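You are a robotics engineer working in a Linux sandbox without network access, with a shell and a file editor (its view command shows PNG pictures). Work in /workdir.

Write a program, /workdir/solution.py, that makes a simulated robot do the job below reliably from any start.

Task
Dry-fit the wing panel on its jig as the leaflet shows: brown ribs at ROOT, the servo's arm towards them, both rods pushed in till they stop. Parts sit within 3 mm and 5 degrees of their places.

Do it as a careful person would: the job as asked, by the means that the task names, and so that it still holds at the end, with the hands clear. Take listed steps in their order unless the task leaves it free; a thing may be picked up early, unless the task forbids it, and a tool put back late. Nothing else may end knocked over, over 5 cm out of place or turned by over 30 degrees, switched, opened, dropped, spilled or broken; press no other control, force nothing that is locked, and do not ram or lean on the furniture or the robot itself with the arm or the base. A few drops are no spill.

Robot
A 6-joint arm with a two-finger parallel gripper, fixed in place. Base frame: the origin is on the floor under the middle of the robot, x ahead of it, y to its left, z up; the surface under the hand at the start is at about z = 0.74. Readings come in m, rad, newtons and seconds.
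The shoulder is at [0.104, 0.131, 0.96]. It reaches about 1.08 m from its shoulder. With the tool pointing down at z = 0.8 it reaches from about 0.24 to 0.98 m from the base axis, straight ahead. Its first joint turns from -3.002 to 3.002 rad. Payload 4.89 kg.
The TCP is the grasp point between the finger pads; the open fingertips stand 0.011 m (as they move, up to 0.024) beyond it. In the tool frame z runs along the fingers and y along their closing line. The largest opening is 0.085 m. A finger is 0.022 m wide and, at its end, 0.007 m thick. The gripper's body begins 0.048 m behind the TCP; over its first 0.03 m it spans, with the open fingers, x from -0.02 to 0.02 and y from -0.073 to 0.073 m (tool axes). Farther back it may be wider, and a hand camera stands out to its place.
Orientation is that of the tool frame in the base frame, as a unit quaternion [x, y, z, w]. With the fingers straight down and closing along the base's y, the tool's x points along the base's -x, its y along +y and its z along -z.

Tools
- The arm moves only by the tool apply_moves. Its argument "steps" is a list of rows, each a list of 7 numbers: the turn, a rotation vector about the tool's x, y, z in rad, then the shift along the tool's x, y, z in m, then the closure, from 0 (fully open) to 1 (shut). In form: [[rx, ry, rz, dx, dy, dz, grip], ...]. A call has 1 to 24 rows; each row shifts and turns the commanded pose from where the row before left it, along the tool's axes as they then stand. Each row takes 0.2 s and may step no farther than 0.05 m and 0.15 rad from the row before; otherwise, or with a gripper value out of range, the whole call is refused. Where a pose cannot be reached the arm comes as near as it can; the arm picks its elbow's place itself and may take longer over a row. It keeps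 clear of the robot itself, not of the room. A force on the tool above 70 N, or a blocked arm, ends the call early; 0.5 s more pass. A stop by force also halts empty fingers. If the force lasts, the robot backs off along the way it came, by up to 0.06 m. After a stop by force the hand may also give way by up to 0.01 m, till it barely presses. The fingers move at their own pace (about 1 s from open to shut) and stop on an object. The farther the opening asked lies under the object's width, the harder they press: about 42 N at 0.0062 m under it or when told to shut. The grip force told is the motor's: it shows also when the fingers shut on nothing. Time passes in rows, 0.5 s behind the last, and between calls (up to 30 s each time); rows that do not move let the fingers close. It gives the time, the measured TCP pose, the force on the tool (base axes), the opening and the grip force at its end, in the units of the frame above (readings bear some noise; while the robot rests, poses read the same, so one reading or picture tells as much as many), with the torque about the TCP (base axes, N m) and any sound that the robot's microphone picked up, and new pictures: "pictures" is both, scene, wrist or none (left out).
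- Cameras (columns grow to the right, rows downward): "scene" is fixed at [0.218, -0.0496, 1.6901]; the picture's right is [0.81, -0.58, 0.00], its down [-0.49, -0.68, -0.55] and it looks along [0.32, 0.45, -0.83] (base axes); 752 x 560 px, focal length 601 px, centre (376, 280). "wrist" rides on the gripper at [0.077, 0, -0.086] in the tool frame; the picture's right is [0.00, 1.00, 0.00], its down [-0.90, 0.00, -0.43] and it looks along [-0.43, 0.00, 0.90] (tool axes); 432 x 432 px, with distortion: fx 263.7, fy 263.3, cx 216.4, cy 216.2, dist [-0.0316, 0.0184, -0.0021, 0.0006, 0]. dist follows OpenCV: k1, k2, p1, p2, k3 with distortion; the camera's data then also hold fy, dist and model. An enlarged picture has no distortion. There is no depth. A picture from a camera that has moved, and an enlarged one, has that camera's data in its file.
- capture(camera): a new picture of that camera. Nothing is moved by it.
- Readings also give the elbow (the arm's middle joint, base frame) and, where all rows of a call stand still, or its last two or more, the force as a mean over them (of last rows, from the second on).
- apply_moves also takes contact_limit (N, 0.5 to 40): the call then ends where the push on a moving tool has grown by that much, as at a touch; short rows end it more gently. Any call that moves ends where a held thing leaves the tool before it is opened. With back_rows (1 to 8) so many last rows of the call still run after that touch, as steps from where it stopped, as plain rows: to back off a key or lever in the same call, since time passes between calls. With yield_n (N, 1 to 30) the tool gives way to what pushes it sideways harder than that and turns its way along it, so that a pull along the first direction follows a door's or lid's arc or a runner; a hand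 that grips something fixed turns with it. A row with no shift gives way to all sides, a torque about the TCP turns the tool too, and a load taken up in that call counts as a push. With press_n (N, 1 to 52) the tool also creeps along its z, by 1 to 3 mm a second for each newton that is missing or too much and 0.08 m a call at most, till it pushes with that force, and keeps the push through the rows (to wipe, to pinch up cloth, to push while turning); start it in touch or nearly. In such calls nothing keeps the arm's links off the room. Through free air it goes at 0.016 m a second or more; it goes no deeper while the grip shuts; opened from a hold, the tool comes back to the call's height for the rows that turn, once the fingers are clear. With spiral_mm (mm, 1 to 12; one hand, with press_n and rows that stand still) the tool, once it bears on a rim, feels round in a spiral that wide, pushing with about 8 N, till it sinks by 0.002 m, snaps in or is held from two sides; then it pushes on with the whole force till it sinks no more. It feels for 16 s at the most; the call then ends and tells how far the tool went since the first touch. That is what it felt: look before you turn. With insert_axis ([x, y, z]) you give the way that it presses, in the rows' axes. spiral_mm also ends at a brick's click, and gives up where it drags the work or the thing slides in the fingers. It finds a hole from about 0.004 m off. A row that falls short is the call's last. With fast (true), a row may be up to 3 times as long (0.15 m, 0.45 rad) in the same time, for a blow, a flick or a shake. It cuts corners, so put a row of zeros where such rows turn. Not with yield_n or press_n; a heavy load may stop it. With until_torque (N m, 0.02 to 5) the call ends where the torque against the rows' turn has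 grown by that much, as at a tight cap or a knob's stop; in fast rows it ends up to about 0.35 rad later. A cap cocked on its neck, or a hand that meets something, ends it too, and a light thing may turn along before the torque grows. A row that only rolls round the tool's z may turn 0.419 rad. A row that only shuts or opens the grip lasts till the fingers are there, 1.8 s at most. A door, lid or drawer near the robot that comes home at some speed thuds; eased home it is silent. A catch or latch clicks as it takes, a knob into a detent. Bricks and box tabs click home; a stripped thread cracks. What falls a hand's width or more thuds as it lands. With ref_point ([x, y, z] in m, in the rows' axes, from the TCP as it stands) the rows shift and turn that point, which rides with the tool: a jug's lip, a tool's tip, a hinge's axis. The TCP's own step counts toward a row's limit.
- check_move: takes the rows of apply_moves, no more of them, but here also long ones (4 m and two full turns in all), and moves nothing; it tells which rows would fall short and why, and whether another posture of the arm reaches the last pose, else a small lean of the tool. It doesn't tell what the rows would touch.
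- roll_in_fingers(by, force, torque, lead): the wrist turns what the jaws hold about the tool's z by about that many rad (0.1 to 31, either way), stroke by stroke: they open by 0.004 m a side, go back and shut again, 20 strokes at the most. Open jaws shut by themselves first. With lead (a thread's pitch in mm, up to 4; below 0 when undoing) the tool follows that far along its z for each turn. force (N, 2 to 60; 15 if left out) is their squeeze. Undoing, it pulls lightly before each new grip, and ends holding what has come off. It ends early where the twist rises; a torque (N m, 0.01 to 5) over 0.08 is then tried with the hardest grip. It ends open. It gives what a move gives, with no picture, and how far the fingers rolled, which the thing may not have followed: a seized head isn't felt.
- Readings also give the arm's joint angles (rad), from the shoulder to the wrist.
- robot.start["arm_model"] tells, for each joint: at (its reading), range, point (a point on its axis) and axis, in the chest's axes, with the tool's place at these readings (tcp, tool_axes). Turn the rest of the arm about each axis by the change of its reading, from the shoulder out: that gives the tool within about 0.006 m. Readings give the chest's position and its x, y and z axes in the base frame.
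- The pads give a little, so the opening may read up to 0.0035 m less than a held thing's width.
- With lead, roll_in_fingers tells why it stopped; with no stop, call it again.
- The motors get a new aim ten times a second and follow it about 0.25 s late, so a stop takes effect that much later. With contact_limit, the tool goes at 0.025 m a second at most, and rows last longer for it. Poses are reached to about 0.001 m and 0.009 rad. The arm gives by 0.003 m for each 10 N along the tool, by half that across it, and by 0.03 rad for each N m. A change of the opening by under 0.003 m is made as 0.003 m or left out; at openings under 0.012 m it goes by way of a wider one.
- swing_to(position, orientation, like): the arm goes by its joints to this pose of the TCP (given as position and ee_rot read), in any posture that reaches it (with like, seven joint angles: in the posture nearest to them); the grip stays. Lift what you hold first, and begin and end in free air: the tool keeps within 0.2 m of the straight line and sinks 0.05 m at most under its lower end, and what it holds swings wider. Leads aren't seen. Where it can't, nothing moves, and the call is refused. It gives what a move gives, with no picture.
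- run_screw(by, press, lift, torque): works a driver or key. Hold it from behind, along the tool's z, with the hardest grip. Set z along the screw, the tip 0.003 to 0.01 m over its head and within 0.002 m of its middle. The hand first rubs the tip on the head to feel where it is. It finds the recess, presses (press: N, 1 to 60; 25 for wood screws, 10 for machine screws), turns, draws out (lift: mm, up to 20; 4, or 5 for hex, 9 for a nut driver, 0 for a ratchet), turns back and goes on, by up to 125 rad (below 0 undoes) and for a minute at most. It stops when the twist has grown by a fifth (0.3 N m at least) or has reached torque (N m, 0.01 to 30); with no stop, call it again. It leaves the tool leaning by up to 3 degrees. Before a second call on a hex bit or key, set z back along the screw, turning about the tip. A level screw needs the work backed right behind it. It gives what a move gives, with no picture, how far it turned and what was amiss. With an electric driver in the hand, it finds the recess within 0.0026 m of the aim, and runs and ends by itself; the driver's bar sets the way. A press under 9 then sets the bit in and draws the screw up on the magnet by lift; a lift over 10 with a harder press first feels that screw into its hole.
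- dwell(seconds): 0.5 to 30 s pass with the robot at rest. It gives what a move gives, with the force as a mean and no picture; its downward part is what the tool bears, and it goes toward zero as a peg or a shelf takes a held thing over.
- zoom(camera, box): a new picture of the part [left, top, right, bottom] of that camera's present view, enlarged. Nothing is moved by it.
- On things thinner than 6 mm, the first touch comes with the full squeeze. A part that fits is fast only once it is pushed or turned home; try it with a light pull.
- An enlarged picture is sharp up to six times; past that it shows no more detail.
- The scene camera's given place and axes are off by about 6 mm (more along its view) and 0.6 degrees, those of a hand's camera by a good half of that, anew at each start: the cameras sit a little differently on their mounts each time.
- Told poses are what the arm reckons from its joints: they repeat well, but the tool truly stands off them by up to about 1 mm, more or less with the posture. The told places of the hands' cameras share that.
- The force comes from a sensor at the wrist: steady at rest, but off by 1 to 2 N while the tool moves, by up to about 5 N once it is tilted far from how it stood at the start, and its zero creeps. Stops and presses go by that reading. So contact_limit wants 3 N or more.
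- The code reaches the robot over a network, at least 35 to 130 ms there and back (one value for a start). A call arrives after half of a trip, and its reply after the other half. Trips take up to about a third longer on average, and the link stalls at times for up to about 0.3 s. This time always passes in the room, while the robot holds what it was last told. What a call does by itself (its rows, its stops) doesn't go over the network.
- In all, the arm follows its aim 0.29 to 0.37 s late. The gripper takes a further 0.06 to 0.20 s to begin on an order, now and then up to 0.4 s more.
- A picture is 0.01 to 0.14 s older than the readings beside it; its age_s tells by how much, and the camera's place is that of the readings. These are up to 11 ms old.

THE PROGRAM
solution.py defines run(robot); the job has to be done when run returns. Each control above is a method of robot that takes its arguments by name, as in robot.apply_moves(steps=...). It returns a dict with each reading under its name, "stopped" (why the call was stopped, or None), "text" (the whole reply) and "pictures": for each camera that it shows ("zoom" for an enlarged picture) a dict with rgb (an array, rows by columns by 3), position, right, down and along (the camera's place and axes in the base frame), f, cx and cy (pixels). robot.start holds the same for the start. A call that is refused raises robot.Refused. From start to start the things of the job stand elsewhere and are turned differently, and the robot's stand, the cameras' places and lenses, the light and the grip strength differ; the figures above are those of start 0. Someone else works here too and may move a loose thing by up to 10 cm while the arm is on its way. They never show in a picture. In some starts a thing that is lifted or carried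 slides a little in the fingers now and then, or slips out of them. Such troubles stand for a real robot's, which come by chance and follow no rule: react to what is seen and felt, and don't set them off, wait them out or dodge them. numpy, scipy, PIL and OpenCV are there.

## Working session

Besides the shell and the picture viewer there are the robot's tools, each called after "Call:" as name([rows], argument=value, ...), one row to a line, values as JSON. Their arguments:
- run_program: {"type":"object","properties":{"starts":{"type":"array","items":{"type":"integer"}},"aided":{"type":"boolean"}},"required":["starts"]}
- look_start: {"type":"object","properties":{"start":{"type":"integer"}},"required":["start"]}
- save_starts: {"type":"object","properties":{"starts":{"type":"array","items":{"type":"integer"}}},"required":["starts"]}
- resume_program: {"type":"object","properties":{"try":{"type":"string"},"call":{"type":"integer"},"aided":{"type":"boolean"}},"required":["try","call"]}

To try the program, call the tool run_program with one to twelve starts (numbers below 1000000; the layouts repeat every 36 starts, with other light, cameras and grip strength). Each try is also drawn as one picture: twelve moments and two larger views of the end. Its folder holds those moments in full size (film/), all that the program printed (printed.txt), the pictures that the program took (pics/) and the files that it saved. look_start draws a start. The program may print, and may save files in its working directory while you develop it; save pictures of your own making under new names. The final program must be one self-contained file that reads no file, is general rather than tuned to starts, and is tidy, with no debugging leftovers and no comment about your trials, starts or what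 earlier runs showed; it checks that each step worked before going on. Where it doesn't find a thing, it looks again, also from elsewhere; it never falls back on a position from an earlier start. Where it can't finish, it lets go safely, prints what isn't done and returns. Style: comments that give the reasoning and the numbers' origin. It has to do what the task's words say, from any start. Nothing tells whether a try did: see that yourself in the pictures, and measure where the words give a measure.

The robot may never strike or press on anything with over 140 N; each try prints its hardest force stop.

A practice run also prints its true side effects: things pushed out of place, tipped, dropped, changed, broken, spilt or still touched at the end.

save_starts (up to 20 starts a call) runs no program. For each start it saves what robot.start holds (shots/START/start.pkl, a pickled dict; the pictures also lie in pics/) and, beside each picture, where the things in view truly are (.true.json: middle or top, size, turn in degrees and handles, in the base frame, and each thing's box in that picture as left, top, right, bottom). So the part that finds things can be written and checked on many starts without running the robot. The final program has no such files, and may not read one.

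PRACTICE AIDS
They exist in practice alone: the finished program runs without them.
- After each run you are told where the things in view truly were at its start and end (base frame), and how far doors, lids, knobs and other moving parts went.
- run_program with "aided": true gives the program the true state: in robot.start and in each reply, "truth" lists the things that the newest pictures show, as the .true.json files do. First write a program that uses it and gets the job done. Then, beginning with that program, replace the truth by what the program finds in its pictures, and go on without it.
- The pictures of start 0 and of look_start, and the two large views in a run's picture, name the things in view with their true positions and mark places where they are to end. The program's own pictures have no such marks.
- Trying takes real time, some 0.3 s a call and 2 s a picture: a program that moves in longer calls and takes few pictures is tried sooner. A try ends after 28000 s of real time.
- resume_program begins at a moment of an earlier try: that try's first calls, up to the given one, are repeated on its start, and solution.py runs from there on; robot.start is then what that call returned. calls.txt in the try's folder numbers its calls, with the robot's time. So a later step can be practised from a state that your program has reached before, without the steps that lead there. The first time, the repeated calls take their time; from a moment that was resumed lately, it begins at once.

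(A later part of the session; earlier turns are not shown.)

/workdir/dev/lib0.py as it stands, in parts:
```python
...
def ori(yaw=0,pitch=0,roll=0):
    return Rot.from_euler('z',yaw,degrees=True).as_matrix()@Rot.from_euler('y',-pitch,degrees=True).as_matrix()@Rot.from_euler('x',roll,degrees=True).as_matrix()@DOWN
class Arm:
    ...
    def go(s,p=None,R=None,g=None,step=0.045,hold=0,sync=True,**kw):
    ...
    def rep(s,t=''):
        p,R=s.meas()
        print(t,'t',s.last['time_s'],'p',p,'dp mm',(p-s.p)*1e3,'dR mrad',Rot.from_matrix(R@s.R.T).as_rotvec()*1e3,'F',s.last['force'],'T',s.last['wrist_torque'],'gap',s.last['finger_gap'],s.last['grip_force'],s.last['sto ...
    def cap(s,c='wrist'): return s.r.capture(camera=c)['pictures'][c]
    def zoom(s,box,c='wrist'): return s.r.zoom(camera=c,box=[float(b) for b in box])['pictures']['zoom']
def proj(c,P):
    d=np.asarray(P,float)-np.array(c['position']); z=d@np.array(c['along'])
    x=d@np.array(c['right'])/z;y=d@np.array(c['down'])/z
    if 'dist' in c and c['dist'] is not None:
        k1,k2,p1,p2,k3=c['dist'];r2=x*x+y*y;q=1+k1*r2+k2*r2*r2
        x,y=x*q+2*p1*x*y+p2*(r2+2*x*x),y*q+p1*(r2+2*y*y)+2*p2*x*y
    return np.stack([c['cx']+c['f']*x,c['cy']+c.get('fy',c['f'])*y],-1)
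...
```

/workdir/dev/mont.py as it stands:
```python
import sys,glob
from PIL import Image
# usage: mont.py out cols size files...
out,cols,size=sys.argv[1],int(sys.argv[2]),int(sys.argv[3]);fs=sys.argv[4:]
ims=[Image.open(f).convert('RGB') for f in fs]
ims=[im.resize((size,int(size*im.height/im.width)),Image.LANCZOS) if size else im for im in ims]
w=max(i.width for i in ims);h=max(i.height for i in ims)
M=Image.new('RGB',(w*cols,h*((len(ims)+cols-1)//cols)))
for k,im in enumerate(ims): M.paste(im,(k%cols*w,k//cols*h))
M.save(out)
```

View /tmp/l0.png

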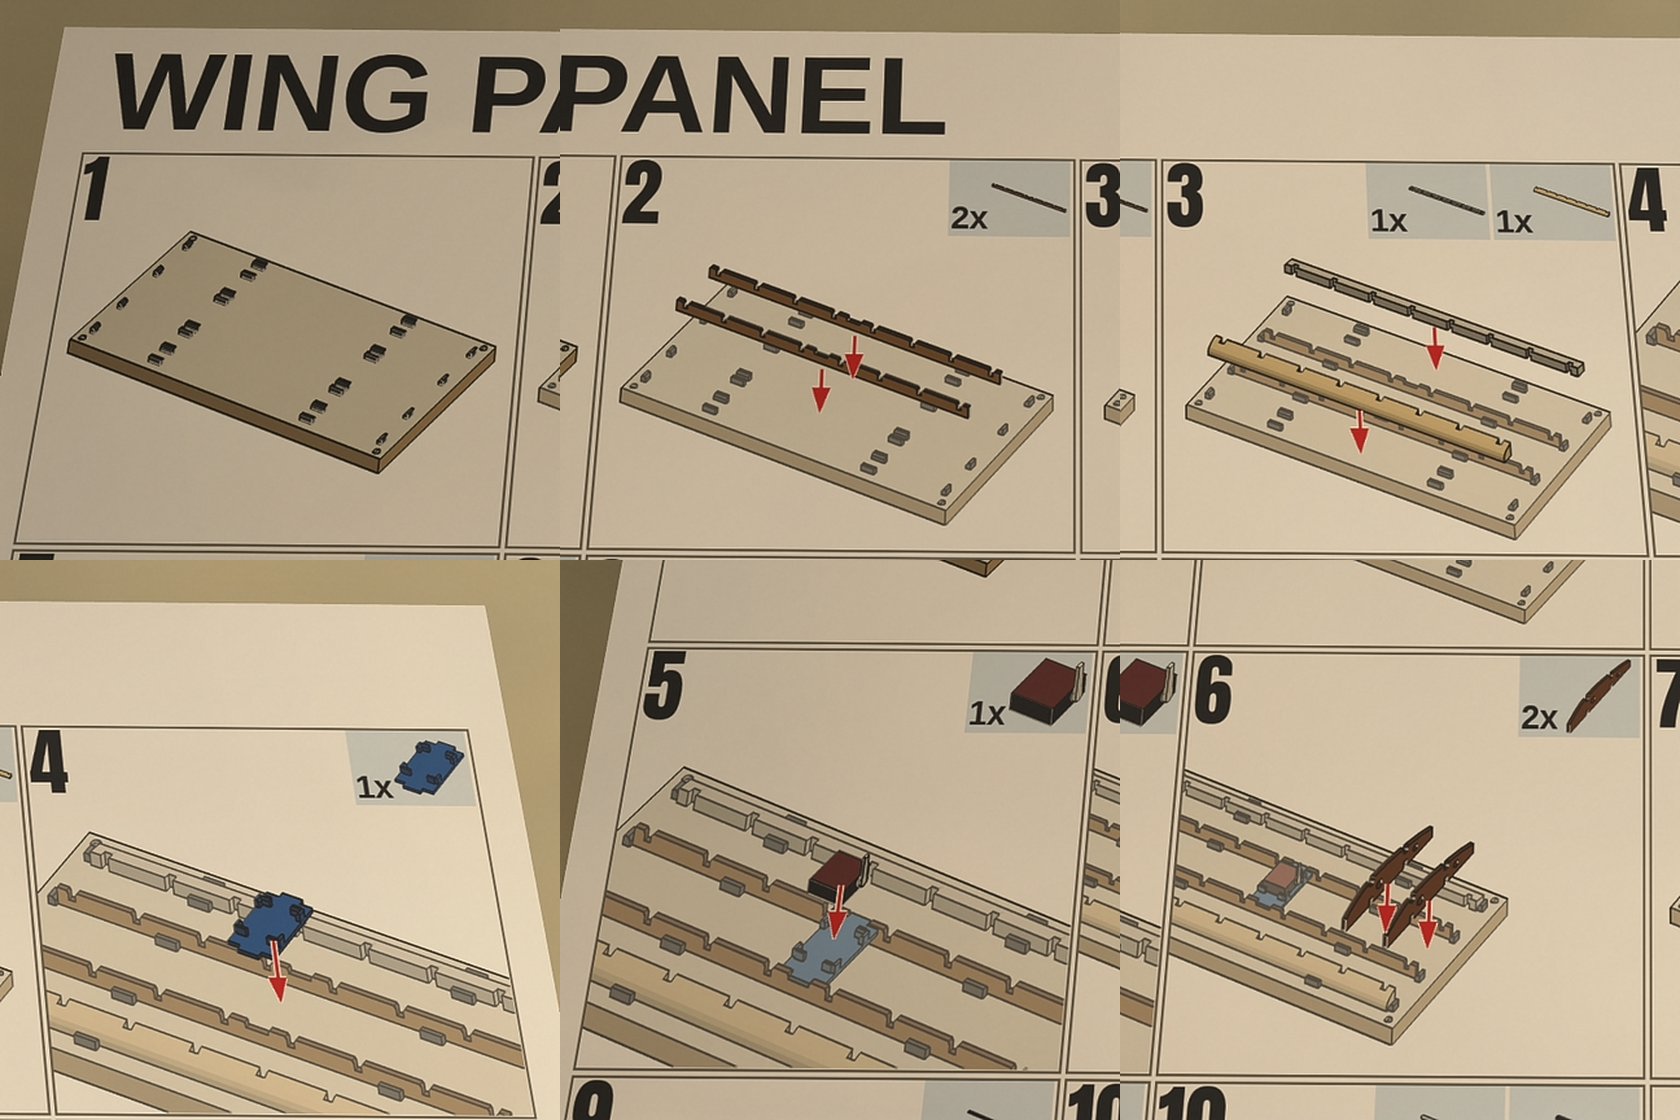

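View /tmp/l1.png

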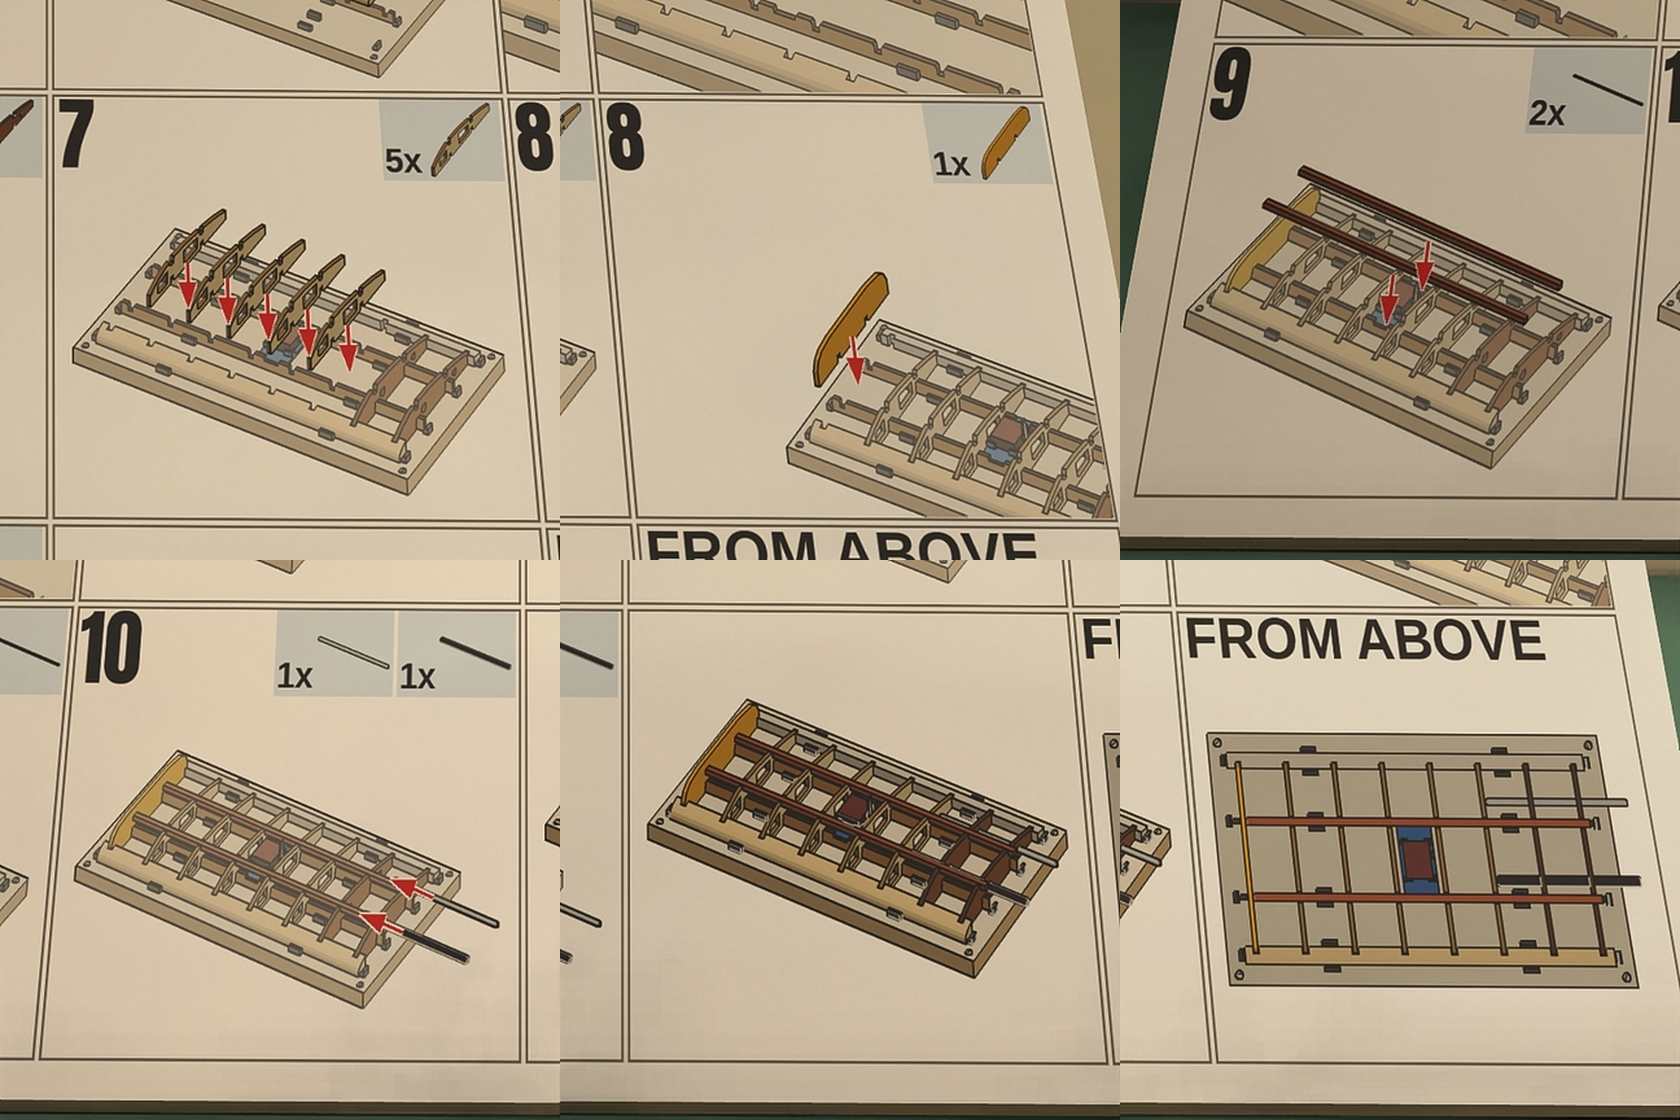

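View /tmp/a.png

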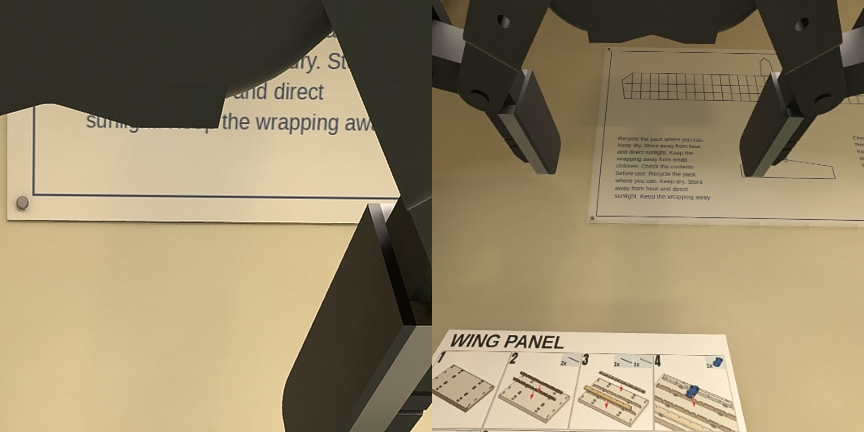

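```bash
cd /workdir; cat >> dev/lib0.py <<'E'
CAMP=np.array([0.077,0,-0.086]); CAMA=np.array([-0.4307,0,0.9025])
def look(a,target,dist,yaw=0,pitch=-25.5,roll=0,**kw):
    R=ori(yaw,pitch,roll); c=np.array(target)-dist*(R@CAMA)
    r=a.go(c-R@CAMP,R,**kw); return r
def zoomat(a,c,P,half):
    uv=proj(c,P); d=(np.array(P)-np.array(c['position']))@np.array(c['along']); h=half/d*c['f']
    u=np.clip(uv,h,432-h)
    return a.zoom([u[0]-h,u[1]-h,u[0]+h,u[1]+h])
E
cat dev/lib0.py > solution.py; cat >> solution.py <<'E'
def run(robot):
    a=Arm(robot); t=time.time(); S={}; T={}
    def shot(n,P,dist,half,yaw=0,pitch=-25.5,roll=0,zs=None):
        look(a,P,dist,yaw,pitch,roll); a.rep(n)
        r=robot.capture(camera='wrist'); c=r['pictures']['wrist']; S[n]=[c]
        for x in r['truth']: T[(x['name'],tuple(x['centre']))]=x
        for Q in (zs or [P]): S[n].append(zoomat(a,c,Q,half))
    a.go([0.6,0.3,1.0],ori(0,0))
    shot('jig',[0.62,0.44,0.755],0.27,0.06,zs=[[0.55,0.32,0.755],[0.55,0.42,0.755],[0.55,0.52,0.755],[0.65,0.32,0.755],[0.65,0.42,0.755],[0.65,0.52,0.755],[0.55,0.6,0.755],[0.65,0.6,0.755]])
    shot('tray',[0.739,0.5,0.755],0.2,0.04,zs=[[0.739,0.5,0.755],[0.739,0.58,0.755]])
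    shot('rod',[0.734,0.325,0.755],0.2,0.04,zs=[[0.734,0.285,0.755],[0.734,0.365,0.755]])
    shot('rack',[0.58,0.12,0.755],0.2,0.045,zs=[[0.51,0.16,0.755],[0.51,0.08,0.755],[0.62,0.12,0.755],[0.58,0.22,0.742],[0.48,0.23,0.742]])
    shot('ribs',[0.569,0.69,0.755],0.2,0.05,zs=[[0.53,0.69,0.755],[0.61,0.69,0.755]])
    a.go([0.6,0.5,0.95],ori(0,0))
    shot('ribside',[0.569,0.664,0.762],0.22,0.045,90,25,zs=[[0.53,0.664,0.762],[0.61,0.664,0.762]])
    for x in T.values(): print({k:v for k,v in x.items() if k!='box'})
    pickle.dump(S,open('survey.pkl','wb'))
E
```

```text
(no output)
```

Call:
run_program(starts=[0], aided=true)

```text
start 0: the program ran to its end; ended at 19 s after 35 calls; force stops 0; side effects: none; picture: runs/006_start0/film.png
truly, at the start (base frame, m): tip plate middle [0.569, 0.722, 0.766], turned -90.0 degrees; pale rib middle [0.569, 0.867, 0.762], turned -90.0 degrees; pale rib middle [0.569, 0.838, 0.762], turned -90.0 degrees; pale rib middle [0.569, 0.78, 0.762], turned -90.0 degrees; pale rib middle [0.569, 0.751, 0.762], turned -90.0 degrees; pale rib middle [0.569, 0.664, 0.762], turned -90.0 degrees; root rib middle [0.569, 0.809, 0.762], turned -90.0 degrees; root rib middle [0.569, 0.693, 0.762], turned -90.0 degrees; slotted spar middle [0.583, 0.221, 0.742], turned -9.0 degrees; slotted spar middle [0.704, 0.074, 0.756], turned -1.0 degrees; leading edge strip middle [0.644, 0.136, 0.76], turned 0.0 degrees; trailing edge strip middle [0.644, 0.105, 0.758], turned 0.0 degrees; top spar middle [0.563, -0.032, 0.743], turned -173.0 degrees; top spar middle [0.644, 0.043, 0.755], turned 0.0 degrees; wing joiner rod middle [0.717, 0.325, 0.764], turned -90.0 degrees; locating rod middle [0.751, 0.325, 0.763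], turned -90.0 degrees
truly, at the end (base frame, m): tip plate middle [0.569, 0.722, 0.766], turned -90.0 degrees; pale rib middle [0.569, 0.867, 0.762], turned -90.0 degrees; pale rib middle [0.569, 0.838, 0.762], turned -90.0 degrees; pale rib middle [0.569, 0.78, 0.762], turned -90.0 degrees; pale rib middle [0.569, 0.751, 0.762], turned -90.0 degrees; pale rib middle [0.569, 0.664, 0.762], turned -90.0 degrees; root rib middle [0.569, 0.809, 0.762], turned -90.0 degrees; root rib middle [0.569, 0.693, 0.762], turned -90.0 degrees; slotted spar middle [0.583, 0.221, 0.742], turned -9.0 degrees; slotted spar middle [0.704, 0.074, 0.756], turned -1.0 degrees; leading edge strip middle [0.644, 0.136, 0.76], turned 0.0 degrees; trailing edge strip middle [0.644, 0.105, 0.758], turned 0.0 degrees; top spar middle [0.563, -0.032, 0.743], turned -173.0 degrees; top spar middle [0.644, 0.043, 0.755], turned 0.0 degrees; wing joiner rod middle [0.717, 0.325, 0.764], turned -90.0 degrees; locating rod middle [0.751, 0.325, 0.763], turned -90.0 degrees
  ] F [-1.4, 0.5, -1.0] T [-0.07, -0.12, 0.02] gap 0.0852 0.1 None
ribside t 18.7 p [0.5693 0.6006 0.8571] dp mm [0.3    0.2563 0.5982] dR mrad [ 1.1589 -2.2982  3.8346] F [-0.3, 0.7, -0.5] T [-0.06, -0.06, 0.01] gap 0.0852 0.2 None
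{'name': 'tip plate', 'centre': [0.569, 0.722, 0.766], 'size': [0.004, 0.151, 0.036], 'yaw': -90.0, 'tilt': 0, 'foot_top_z': [0.748, 0.784]}
{'name': 'pale rib', 'centre': [0.569, 0.867, 0.762], 'size': [0.004, 0.151, 0.028], 'yaw': -90.0, 'tilt': 0, 'foot_top_z': [0.748, 0.776]}
{'name': 'pale rib', 'centre': [0.569, 0.838, 0.762], 'size': [0.004, 0.151, 0.028], 'yaw': -90.0, 'tilt': 0, 'foot_top_z': [0.748, 0.776]}
{'name': 'pale rib', 'centre': [0.569, 0.78, 0.762], 'size': [0.004, 0.151, 0.028], 'yaw': -90.0, 'tilt': 0, 'foot_top_z': [0.748, 0.776]}
{'name': 'pale rib', 'centre': [0.569, 0.751, 0.762], 'size': [0.004, 0.151, 0.028], 'yaw': -90.0, 'tilt': 0, 'foot_top_z': [0.748, 0.776]}
{'name': 'pale rib', 'centre': [0.569, 0.664, 0.762], 'size': [0.004, 0.151, 0.028], 'yaw': -90.0, 'tilt': 0, 'foot_top_z': [0.748, 0.776]}
{'name': 'root rib', 'centre': [0.569, 0.809, 0.762], 'size': [0.004, 0.151, 0.028], 'yaw': -90.0, 'tilt': 0, 'foot_top_z': [0.748, 0.776]}
{'name': 'root rib', 'centre': [0.569, 0.693, 0.762], 'size': [0.004, 0.151, 0.028], 'yaw': -90.0, 'tilt': 0, 'foot_top_z': [0.748, 0.776]}
{'name': 'slotted spar', 'centre': [0.583, 0.221, 0.742], 'size': [0.328, 0.004, 0.014], 'yaw': -9.0, 'tilt': 90, 'foot_top_z': [0.74, 0.744]}
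{'name': 'slotted spar', 'centre': [0.704, 0.074, 0.756], 'size': [0.328, 0.004, 0.014], 'yaw': -1.0, 'tilt': 3, 'foot_top_z': [0.74, 0.772]}
{'name': 'leading edge strip', 'centre': [0.644, 0.136, 0.76], 'size': [0.328, 0.014, 0.016], 'yaw': 0.0, 'tilt': 0, 'foot_top_z': [0.752, 0.768]}
{'name': 'trailing edge strip', 'centre': [0.644, 0.105, 0.758], 'size': [0.328, 0.013, 0.012], 'yaw': 0.0, 'tilt': 0, 'foot_top_z': [0.752, 0.763]}
{'name': 'top spar', 'centre': [0.563, -0.032, 0.743], 'size': [0.312, 0.006, 0.006], 'yaw': -173.0, 'tilt': 0, 'foot_top_z': [0.74, 0.746]}
{'name': 'top spar', 'centre': [0.644, 0.043, 0.755], 'size': [0.312, 0.006, 0.006], 'yaw': 0.0, 'tilt': 0, 'foot_top_z': [0.752, 0.758]}
{'name': 'wing joiner rod', 'centre': [0.717, 0.325, 0.764], 'size': [0.13, 0.008, 0.008], 'yaw': -90.0, 'tilt': 7, 'foot_top_z': [0.76, 0.768]}
{'name': 'locating rod', 'centre': [0.751, 0.325, 0.763], 'size': [0.13, 0.006, 0.006], 'yaw': -90.0, 'tilt': 7, 'foot_top_z': [0.76, 0.766]}
```

```bash
cd /workdir; d=$(ls -d runs/* | tail -1); grep -v -e "pale rib" $d/printed.txt | cut -c1-330 | head -12; ls $d; python3 dev/mont.py /tmp/a.png 4 0 $(ls $d/pics/*zoom.png | head -12);  python3 dev/mont.py /tmp/b.png 3 0 $(ls $d/pics/*zoom.png | tail -n +13)
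```

```text
jig t 4.0 p [0.6531 0.4402 0.9148] dp mm [0.6808 0.2    0.5705] dR mrad [-2.8327 -3.6005 -3.459 ] F [-0.7, 0.3, -1.0] T [-0.04, -0.06, -0.01] gap 0.0852 0.0 None
tray t 5.9 p [0.7224 0.4746 0.872 ] dp mm [-49.0337 -25.4     27.7708] dR mrad [ 4.0853 -3.6005 -9.1244] F [-1.4, 0.2, -0.1] T [-0.04, -0.17, 0.0] gap 0.0852 0.1 None
rod t 7.7 p [0.7671 0.3244 0.8446] dp mm [ 0.6663 -0.6     0.3708] dR mrad [1.3237 6.5907 5.8497] F [-1.5, 0.5, -1.0] T [-0.09, -0.12, 0.04] gap 0.0852 0.1 None
rack t 9.8 p [0.6113 0.1205 0.8434] dp mm [-1.1337  0.5    -0.8292] dR mrad [ 3.9003 -3.6005 -0.8826] F [-1.2, 0.6, -0.9] T [-0.09, -0.09, 0.04] gap 0.0852 0.0 None
ribs t 13.6 p [0.6018 0.6392 0.8415] dp mm [  0.3663 -50.8     -2.7292] dR mrad [ 0.     -3.6005  0.    ] F [-1.4, 0.5, -1.0] T [-0.07, -0.12, 0.02] gap 0.0852 0.1 None
ribside t 18.7 p [0.5693 0.6006 0.8571] dp mm [0.3    0.2563 0.5982] dR mrad [ 1.1589 -2.2982  3.8346] F [-0.3, 0.7, -0.5] T [-0.06, -0.06, 0.01] gap 0.0852 0.2 None
{'name': 'tip plate', 'centre': [0.569, 0.722, 0.766], 'size': [0.004, 0.151, 0.036], 'yaw': -90.0, 'tilt': 0, 'foot_top_z': [0.748, 0.784]}
{'name': 'root rib', 'centre': [0.569, 0.809, 0.762], 'size': [0.004, 0.151, 0.028], 'yaw': -90.0, 'tilt': 0, 'foot_top_z': [0.748, 0.776]}
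{'name': 'root rib', 'centre': [0.569, 0.693, 0.762], 'size': [0.004, 0.151, 0.028], 'yaw': -90.0, 'tilt': 0, 'foot_top_z': [0.748, 0.776]}
{'name': 'slotted spar', 'centre': [0.583, 0.221, 0.742], 'size': [0.328, 0.004, 0.014], 'yaw': -9.0, 'tilt': 90, 'foot_top_z': [0.74, 0.744]}
{'name': 'slotted spar', 'centre': [0.704, 0.074, 0.756], 'size': [0.328, 0.004, 0.014], 'yaw': -1.0, 'tilt': 3, 'foot_top_z': [0.74, 0.772]}
{'name': 'leading edge strip', 'centre': [0.644, 0.136, 0.76], 'size': [0.328, 0.014, 0.016], 'yaw': 0.0, 'tilt': 0, 'foot_top_z': [0.752, 0.768]}
calls.txt
film
film.png
pics
printed.txt
solution.py
survey.pkl
```

View /tmp/a.png

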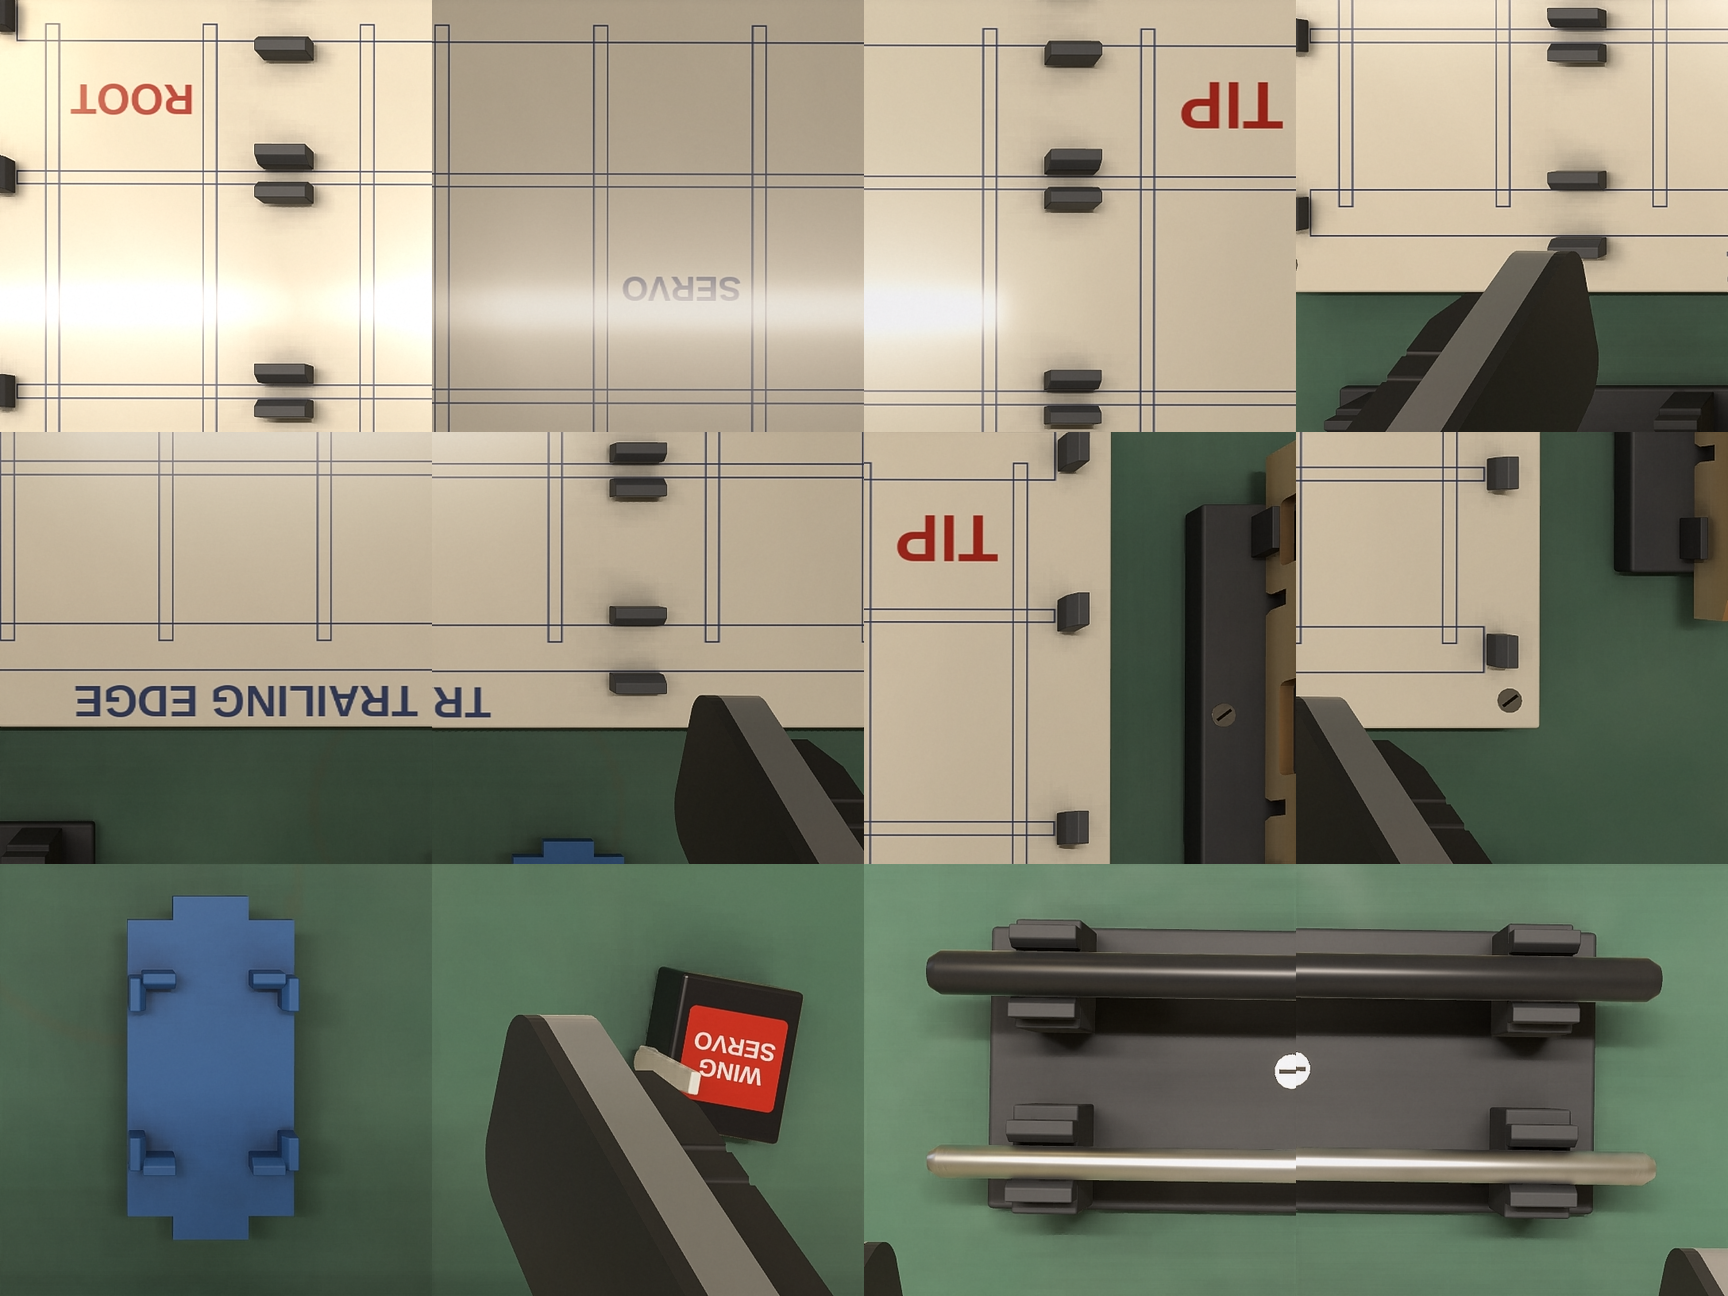

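View /tmp/b.png

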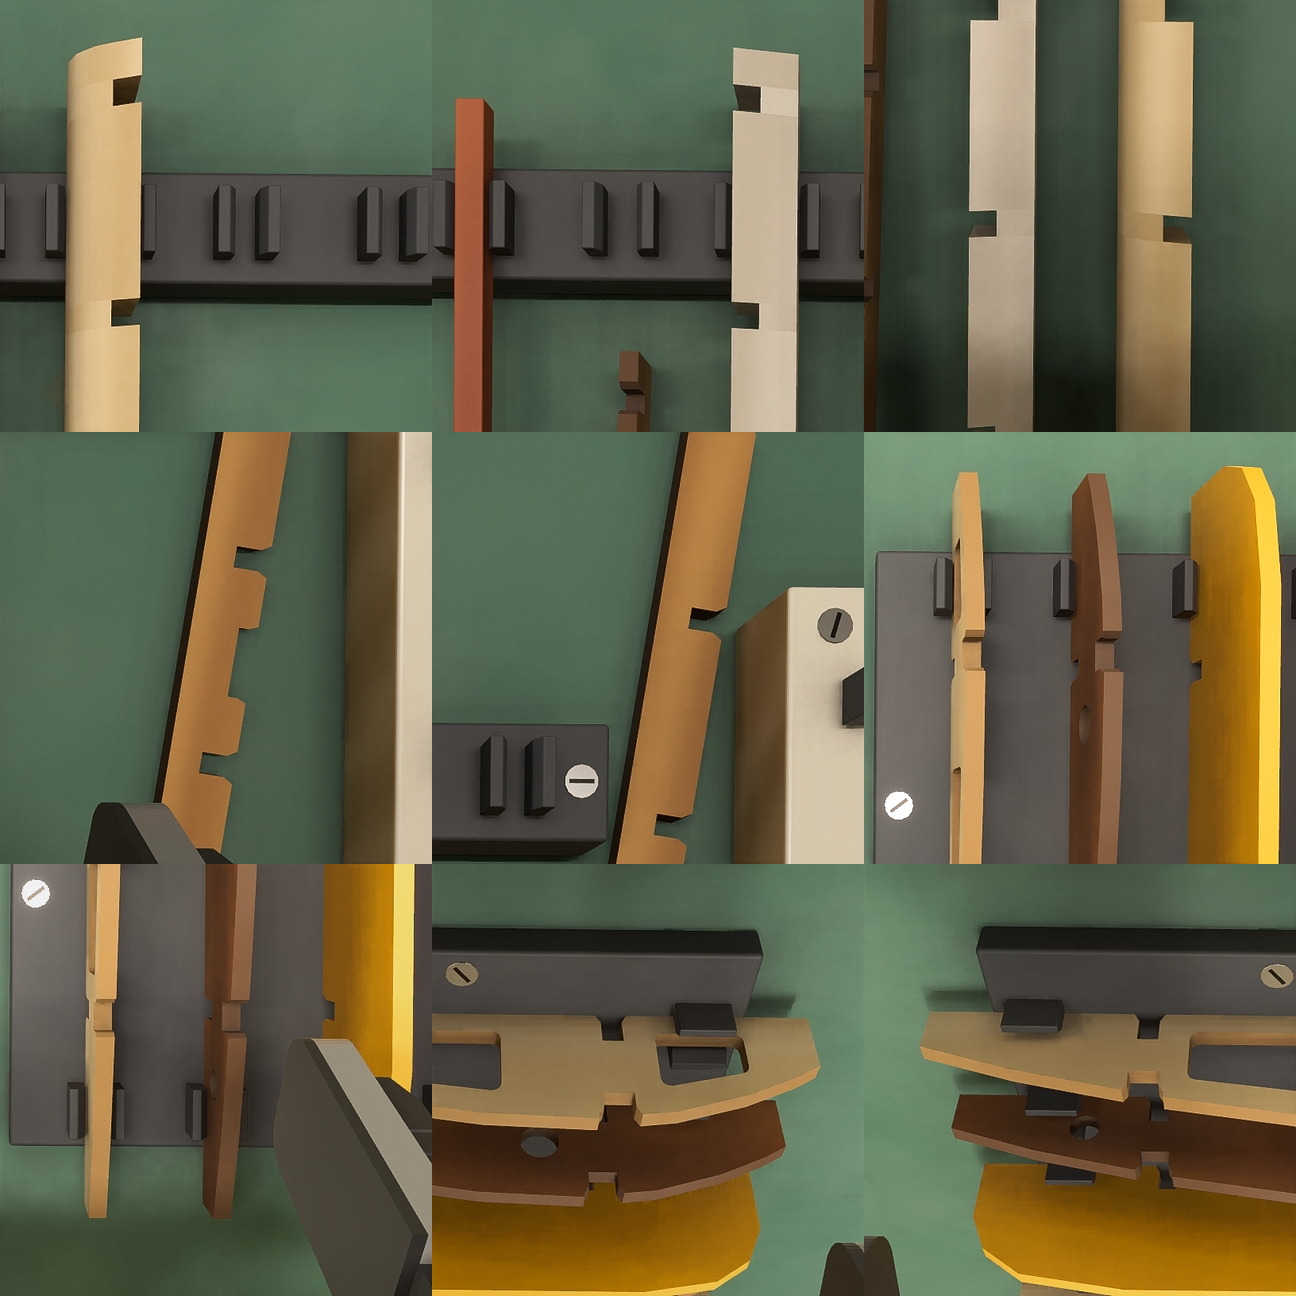

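```bash
cd /workdir; python3 - <<'E'
import pickle,numpy as np
from scipy.spatial.transform import Rotation as Rot
np.set_printoptions(precision=4,suppress=True,linewidth=150)
for i in range(0,18,2):
    d=pickle.load(open(f'shots/{i}/start.pkl','rb'));c=d['pictures']['wrist']
    R=Rot.from_quat(d['ee_rot']).as_matrix()
    print(i,R.T@(np.array(c['position'])-d['position']),R.T@c['along'],R.T@c['right'],c['f'],c['fy'],c['cx'],c['cy'],c['dist'],c['rgb'].shape,d['pictures']['scene']['f'])
E
sed -i 's/^        print(t,/        log(t,/' dev/lib0.py
cat >> dev/lib0.py <<'E'
def log(*a):
    with open('log.txt','a') as f: print(*a,file=f)
E
cat dev/lib0.py > solution.py; cat >> solution.py <<'E'
def run(robot):
    a=Arm(robot); t=time.time(); S={}; T={}
    def shot(n,P,dist,half,yaw=0,pitch=-25.5,roll=0,zs=None,wide=True):
        look(a,P,dist,yaw,pitch,roll,hold=1); a.rep(n)
        r=robot.capture(camera='wrist'); c=r['pictures']['wrist']; c['read']={k:a.last[k] for k in ['position','ee_rot','joint angles']}; S[n]=[c]
        for x in r['truth']: T[(x['name'],tuple(x['centre']))]=x
        for Q in (zs or []): S[n].append(zoomat(a,c,Q,half))
    a.go([0.6,0.3,1.0],ori(0,0))
    J=np.array([0.595,0.45,0.758])
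    shot('j0',J,0.25,0.1,0,-15,zs=[J+[-.01,-.09,0],J+[-.01,.09,0]])
    shot('j1',J,0.22,0.09,90,0,zs=[J+[0,-.06,0]])
    shot('j2',J,0.22,0.09,-90,0,zs=[J+[0,.06,0]])
    shot('j3',J,0.22,0.09,0,0,zs=[J])
    shot('j4',J+[0,-0.12,0],0.16,0.06,0,25,zs=[J+[0,-.12,0]])
    shot('j5',J+[0,-0.12,0],0.16,0.06,90,25,zs=[J+[0,-.12,0]])
    shot('j6',J+[0,0.1,0],0.16,0.06,0,0,25,zs=[J+[0,.1,0]])
    a.go([0.6,0.5,0.95],ori(0,0))
    P=np.array([0.739,0.5,0.758]); Q=np.array([0.735,0.585,0.75]);Rr=np.array([0.734,0.325,0.76])
    shot('tray0',P+[0.03,0.04,0],0.2,0.04,0,0,zs=[P,Q])
    shot('tray1',P+[0,0.08,0],0.2,0.04,90,20,zs=[P,Q])
    shot('tray2',P+[0,-0.03,0],0.22,0.04,-90,10,zs=[P,Q])
    shot('rod0',Rr+[0.02,0,0],0.2,0.04,0,15,zs=[Rr+[0,-.04,0],Rr+[0,.04,0]])
    shot('rod1',Rr+[0,0,0],0.2,0.04,90,20,zs=[Rr+[0,-.04,0]])
    a.go([0.6,0.2,0.95],ori(0,0))
    shot('end0',[0.51,0.11,0.76],0.17,0.03,0,30,zs=[[0.485,0.12,0.76],[0.50,0.18,0.76]])
    shot('end1',[0.58,0.2,0.742],0.17,0.04,0,-20,zs=[[0.583,0.221,0.742],[0.52,0.23,0.742]])
    a.go([0.55,0.5,0.95],ori(0,0))
    shot('rib0',[0.569,0.70,0.762],0.2,0.045,90,30,zs=[[0.53,0.664,0.762],[0.61,0.664,0.762]])
    shot('rib1',[0.569,0.72,0.762],0.2,0.045,0,5,zs=[[0.53,0.69,0.762]])
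    for x in T.values(): log({k:v for k,v in x.items() if k!='box'})
    pickle.dump(S,open('survey.pkl','wb'))
E
```

```text
0 [ 0.0766 -0.0004 -0.0858] [-0.4299 -0.0015  0.9029] [0.0003 1.     0.0019] 263.7 263.3 216.4 216.2 [-0.0316  0.0184 -0.0021  0.0006  0.    ] (432, 432, 3) 600.8
2 [ 0.0766  0.0004 -0.0863] [-0.4298  0.0014  0.9029] [-0.0001  1.     -0.0015] 263.7 263.3 216.4 216.2 [-0.0316  0.0184 -0.0021  0.0006  0.    ] (432, 432, 3) 640.5
4 [ 0.0769 -0.0004 -0.0862] [-0.4316 -0.0001  0.9021] [0.0009 1.     0.0006] 263.7 263.3 216.4 216.2 [-0.0316  0.0184 -0.0021  0.0006  0.    ] (432, 432, 3) 760.3
6 [ 0.0764  0.0001 -0.0865] [-0.4284 -0.0001  0.9037] [0.0005 1.     0.0003] 263.7 263.3 216.4 216.2 [-0.0316  0.0184 -0.0021  0.0006  0.    ] (432, 432, 3) 750.4
8 [ 0.0766  0.0004 -0.0859] [-0.4305 -0.0013  0.9025] [-0.0013  1.      0.0009] 263.7 263.3 216.4 216.2 [-0.0316  0.0184 -0.0021  0.0006  0.    ] (432, 432, 3) 769.3
10 [ 0.077 -0.    -0.086] [-0.4288  0.0008  0.9035] [-0.0001  1.     -0.001 ] 263.7 263.3 216.4 216.2 [-0.0316  0.0184 -0.0021  0.0006  0.    ] (432, 432, 3) 592.3
12 [ 0.0772 -0.0002 -0.0861] [-0.4308  0.0006  0.9024] [-0.0009  1.     -0.0011] 263.7 263.3 216.4 216.2 [-0.0316  0.0184 -0.0021  0.0006  0.    ] (432, 432, 3) 675.4
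14 [ 0.0768  0.0003 -0.0861] [-0.4322 -0.0001  0.9017] [-0.0013  1.     -0.0005] 263.7 263.3 216.4 216.2 [-0.0316  0.0184 -0.0021  0.0006  0.    ] (432, 432, 3) 661.3
16 [ 0.077   0.0002 -0.086 ] [-0.4325  0.0007  0.9016] [0.0018 1.     0.0001] 263.7 263.3 216.4 216.2 [-0.0316  0.0184 -0.0021  0.0006  0.    ] (432, 432, 3) 769.3
```

Call:
run_program(starts=[0], aided=true)

```text
start 0: the program ran to its end; ended at 63 s after 60 calls; force stops 0; side effects: none; picture: runs/007_start0/film.png
truly, at the start (base frame, m): tip plate middle [0.569, 0.722, 0.766], turned -90.0 degrees; pale rib middle [0.569, 0.867, 0.762], turned -90.0 degrees; pale rib middle [0.569, 0.838, 0.762], turned -90.0 degrees; pale rib middle [0.569, 0.78, 0.762], turned -90.0 degrees; pale rib middle [0.569, 0.751, 0.762], turned -90.0 degrees; pale rib middle [0.569, 0.664, 0.762], turned -90.0 degrees; root rib middle [0.569, 0.809, 0.762], turned -90.0 degrees; root rib middle [0.569, 0.693, 0.762], turned -90.0 degrees; slotted spar middle [0.583, 0.221, 0.742], turned -9.0 degrees; slotted spar middle [0.704, 0.074, 0.756], turned -1.0 degrees; leading edge strip middle [0.644, 0.136, 0.76], turned 0.0 degrees; trailing edge strip middle [0.644, 0.105, 0.758], turned 0.0 degrees; top spar middle [0.563, -0.032, 0.743], turned -173.0 degrees; top spar middle [0.644, 0.043, 0.755], turned 0.0 degrees; wing joiner rod middle [0.717, 0.325, 0.764], turned -90.0 degrees; locating rod middle [0.751, 0.325, 0.763], turned -90.0 degrees
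truly, at the end (base frame, m): tip plate middle [0.569, 0.722, 0.766], turned -90.0 degrees; pale rib middle [0.569, 0.867, 0.762], turned -90.0 degrees; pale rib middle [0.569, 0.838, 0.762], turned -90.0 degrees; pale rib middle [0.569, 0.78, 0.762], turned -90.0 degrees; pale rib middle [0.569, 0.751, 0.762], turned -90.0 degrees; pale rib middle [0.569, 0.664, 0.762], turned -90.0 degrees; root rib middle [0.569, 0.809, 0.762], turned -90.0 degrees; root rib middle [0.569, 0.693, 0.762], turned -90.0 degrees; slotted spar middle [0.583, 0.221, 0.742], turned -9.0 degrees; slotted spar middle [0.704, 0.074, 0.756], turned -1.0 degrees; leading edge strip middle [0.644, 0.136, 0.76], turned 0.0 degrees; trailing edge strip middle [0.644, 0.105, 0.758], turned 0.0 degrees; top spar middle [0.563, -0.032, 0.743], turned -173.0 degrees; top spar middle [0.644, 0.043, 0.755], turned 0.0 degrees; wing joiner rod middle [0.717, 0.325, 0.764], turned -90.0 degrees; locating rod middle [0.751, 0.325, 0.763], turned -90.0 degrees
```

```bash
cd /workdir; d=$(ls -d runs/* | tail -1); echo $d; grep -v -e "pale rib" -e spar -e rod -e strip $d/log.txt | cut -c1-160 ; python3 dev/mont.py /tmp/b.png 4 0 $(ls $d/pics/*zoom.png | tail -n +9)
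```

```text
runs/007_start0
j0 t 4.2 p [0.6025 0.4505 0.901 ] dp mm [0.9922 0.5    0.1933] dR mrad [-2.5038 -1.1877 -3.7029] F [-0.7, 0.3, -0.3] T [-0.05, -0.1, 0.0] gap 0.0852 0.0 None
j1 t 7.7 p [0.5947 0.432  0.8708] dp mm [-0.3   -0.246  0.25 ] dR mrad [ 4.2433  1.4144 -2.8288] F [-0.1, -0.1, 0.5] T [0.0, -0.02, 0.01] gap 0.0852 0.1 None
j2 t 13.3 p [0.5952 0.4677 0.8709] dp mm [ 0.2   -0.054  0.35 ] dR mrad [-4.2403  1.4134 -1.4134] F [0.1, -0.6, 0.2] T [0.07, 0.0, -0.01] gap 0.0852 0.0 None
j3 t 16.8 p [0.5772 0.4498 0.8703] dp mm [-0.046 -0.2   -0.25 ] dR mrad [ 0. -6.  4.] F [0.3, -0.1, -0.5] T [0.0, 0.03, 0.01] gap 0.0852 0.0 None
j4 t 18.6 p [0.5768 0.3303 0.8138] dp mm [-0.8493  0.3    -0.5465] dR mrad [ 4.3364  3.1145 -1.0864] F [1.9, -0.4, 0.7] T [0.05, 0.28, 0.05] gap 0.0852 0.0 None
j5 t 22.1 p [0.5953 0.3124 0.8148] dp mm [ 0.3    -0.2493  0.4535] dR mrad [-2.9831  0.3061 -1.3808] F [-0.2, 1.1, -0.7] T [-0.1, -0.03, 0.01] gap 0.0852 0.1 No
j6 t 25.5 p [0.6031 0.5256 0.8109] dp mm [ 0.012   0.2809 -0.0284] dR mrad [ 1.2225  2.3859 -1.52  ] F [-0.2, 0.6, -0.5] T [-0.04, -0.04, 0.0] gap 0.0852 0.2 No
tray0 t 29.1 p [0.7603 0.5391 0.852 ] dp mm [ 0.44 -0.9  -0.5 ] dR mrad [-4.  4. -4.] F [-0.3, -0.1, 0.0] T [-0.02, -0.06, -0.01] gap 0.0852 0.0 None
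tray1 t 32.6 p [0.7396 0.539  0.8431] dp mm [ 0.6    -0.0903 -0.5749] dR mrad [ 0.5243 -5.324  -2.3745] F [-0.1, 0.7, 0.4] T [-0.12, -0.04, -0.01] gap 0.0852 0.
tray2 t 38.3 p [0.7388 0.5066 0.8659] dp mm [-0.2    -0.4284  0.1428] dR mrad [1.7913 0.6163 7.0438] F [-0.2, 0.3, -0.6] T [-0.07, -0.03, -0.01] gap 0.0852 0.1 
end0 t 50.7 p [0.479  0.1111 0.82  ] dp mm [-0.5619  1.1    -0.2823] dR mrad [ 2.9668 -0.3111 -3.3457] F [2.2, -0.6, 0.5] T [0.08, 0.28, 0.05] gap 0.0852 0.1 No
end1 t 53.2 p [0.6071 0.1996 0.8043] dp mm [ 0.4863 -0.4     0.2344] dR mrad [ 1.2749 -1.3433 -4.2862] F [-1.0, 0.3, -0.9] T [-0.07, -0.11, 0.02] gap 0.0852 0.0
rib0 t 59.0 p [0.5697 0.6451 0.8401] dp mm [0.7    0.2655 0.8306] dR mrad [ 1.3404  2.0977 -2.3656] F [-0.3, 0.6, -0.2] T [-0.05, -0.06, 0.01] gap 0.0852 0.1 No
rib1 t 62.5 p [0.5506 0.7194 0.8557] dp mm [-1.0586 -0.6     0.3562] dR mrad [-2.2598 -2.7628  5.907 ] F [0.4, -0.1, 0.3] T [0.02, 0.04, 0.0] gap 0.0852 0.0 Non
{'name': 'tip plate', 'centre': [0.569, 0.722, 0.766], 'size': [0.004, 0.151, 0.036], 'yaw': -90.0, 'tilt': 0, 'foot_top_z': [0.748, 0.784]}
{'name': 'root rib', 'centre': [0.569, 0.809, 0.762], 'size': [0.004, 0.151, 0.028], 'yaw': -90.0, 'tilt': 0, 'foot_top_z': [0.748, 0.776]}
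{'name': 'root rib', 'centre': [0.569, 0.693, 0.762], 'size': [0.004, 0.151, 0.028], 'yaw': -90.0, 'tilt': 0, 'foot_top_z': [0.748, 0.776]}
```

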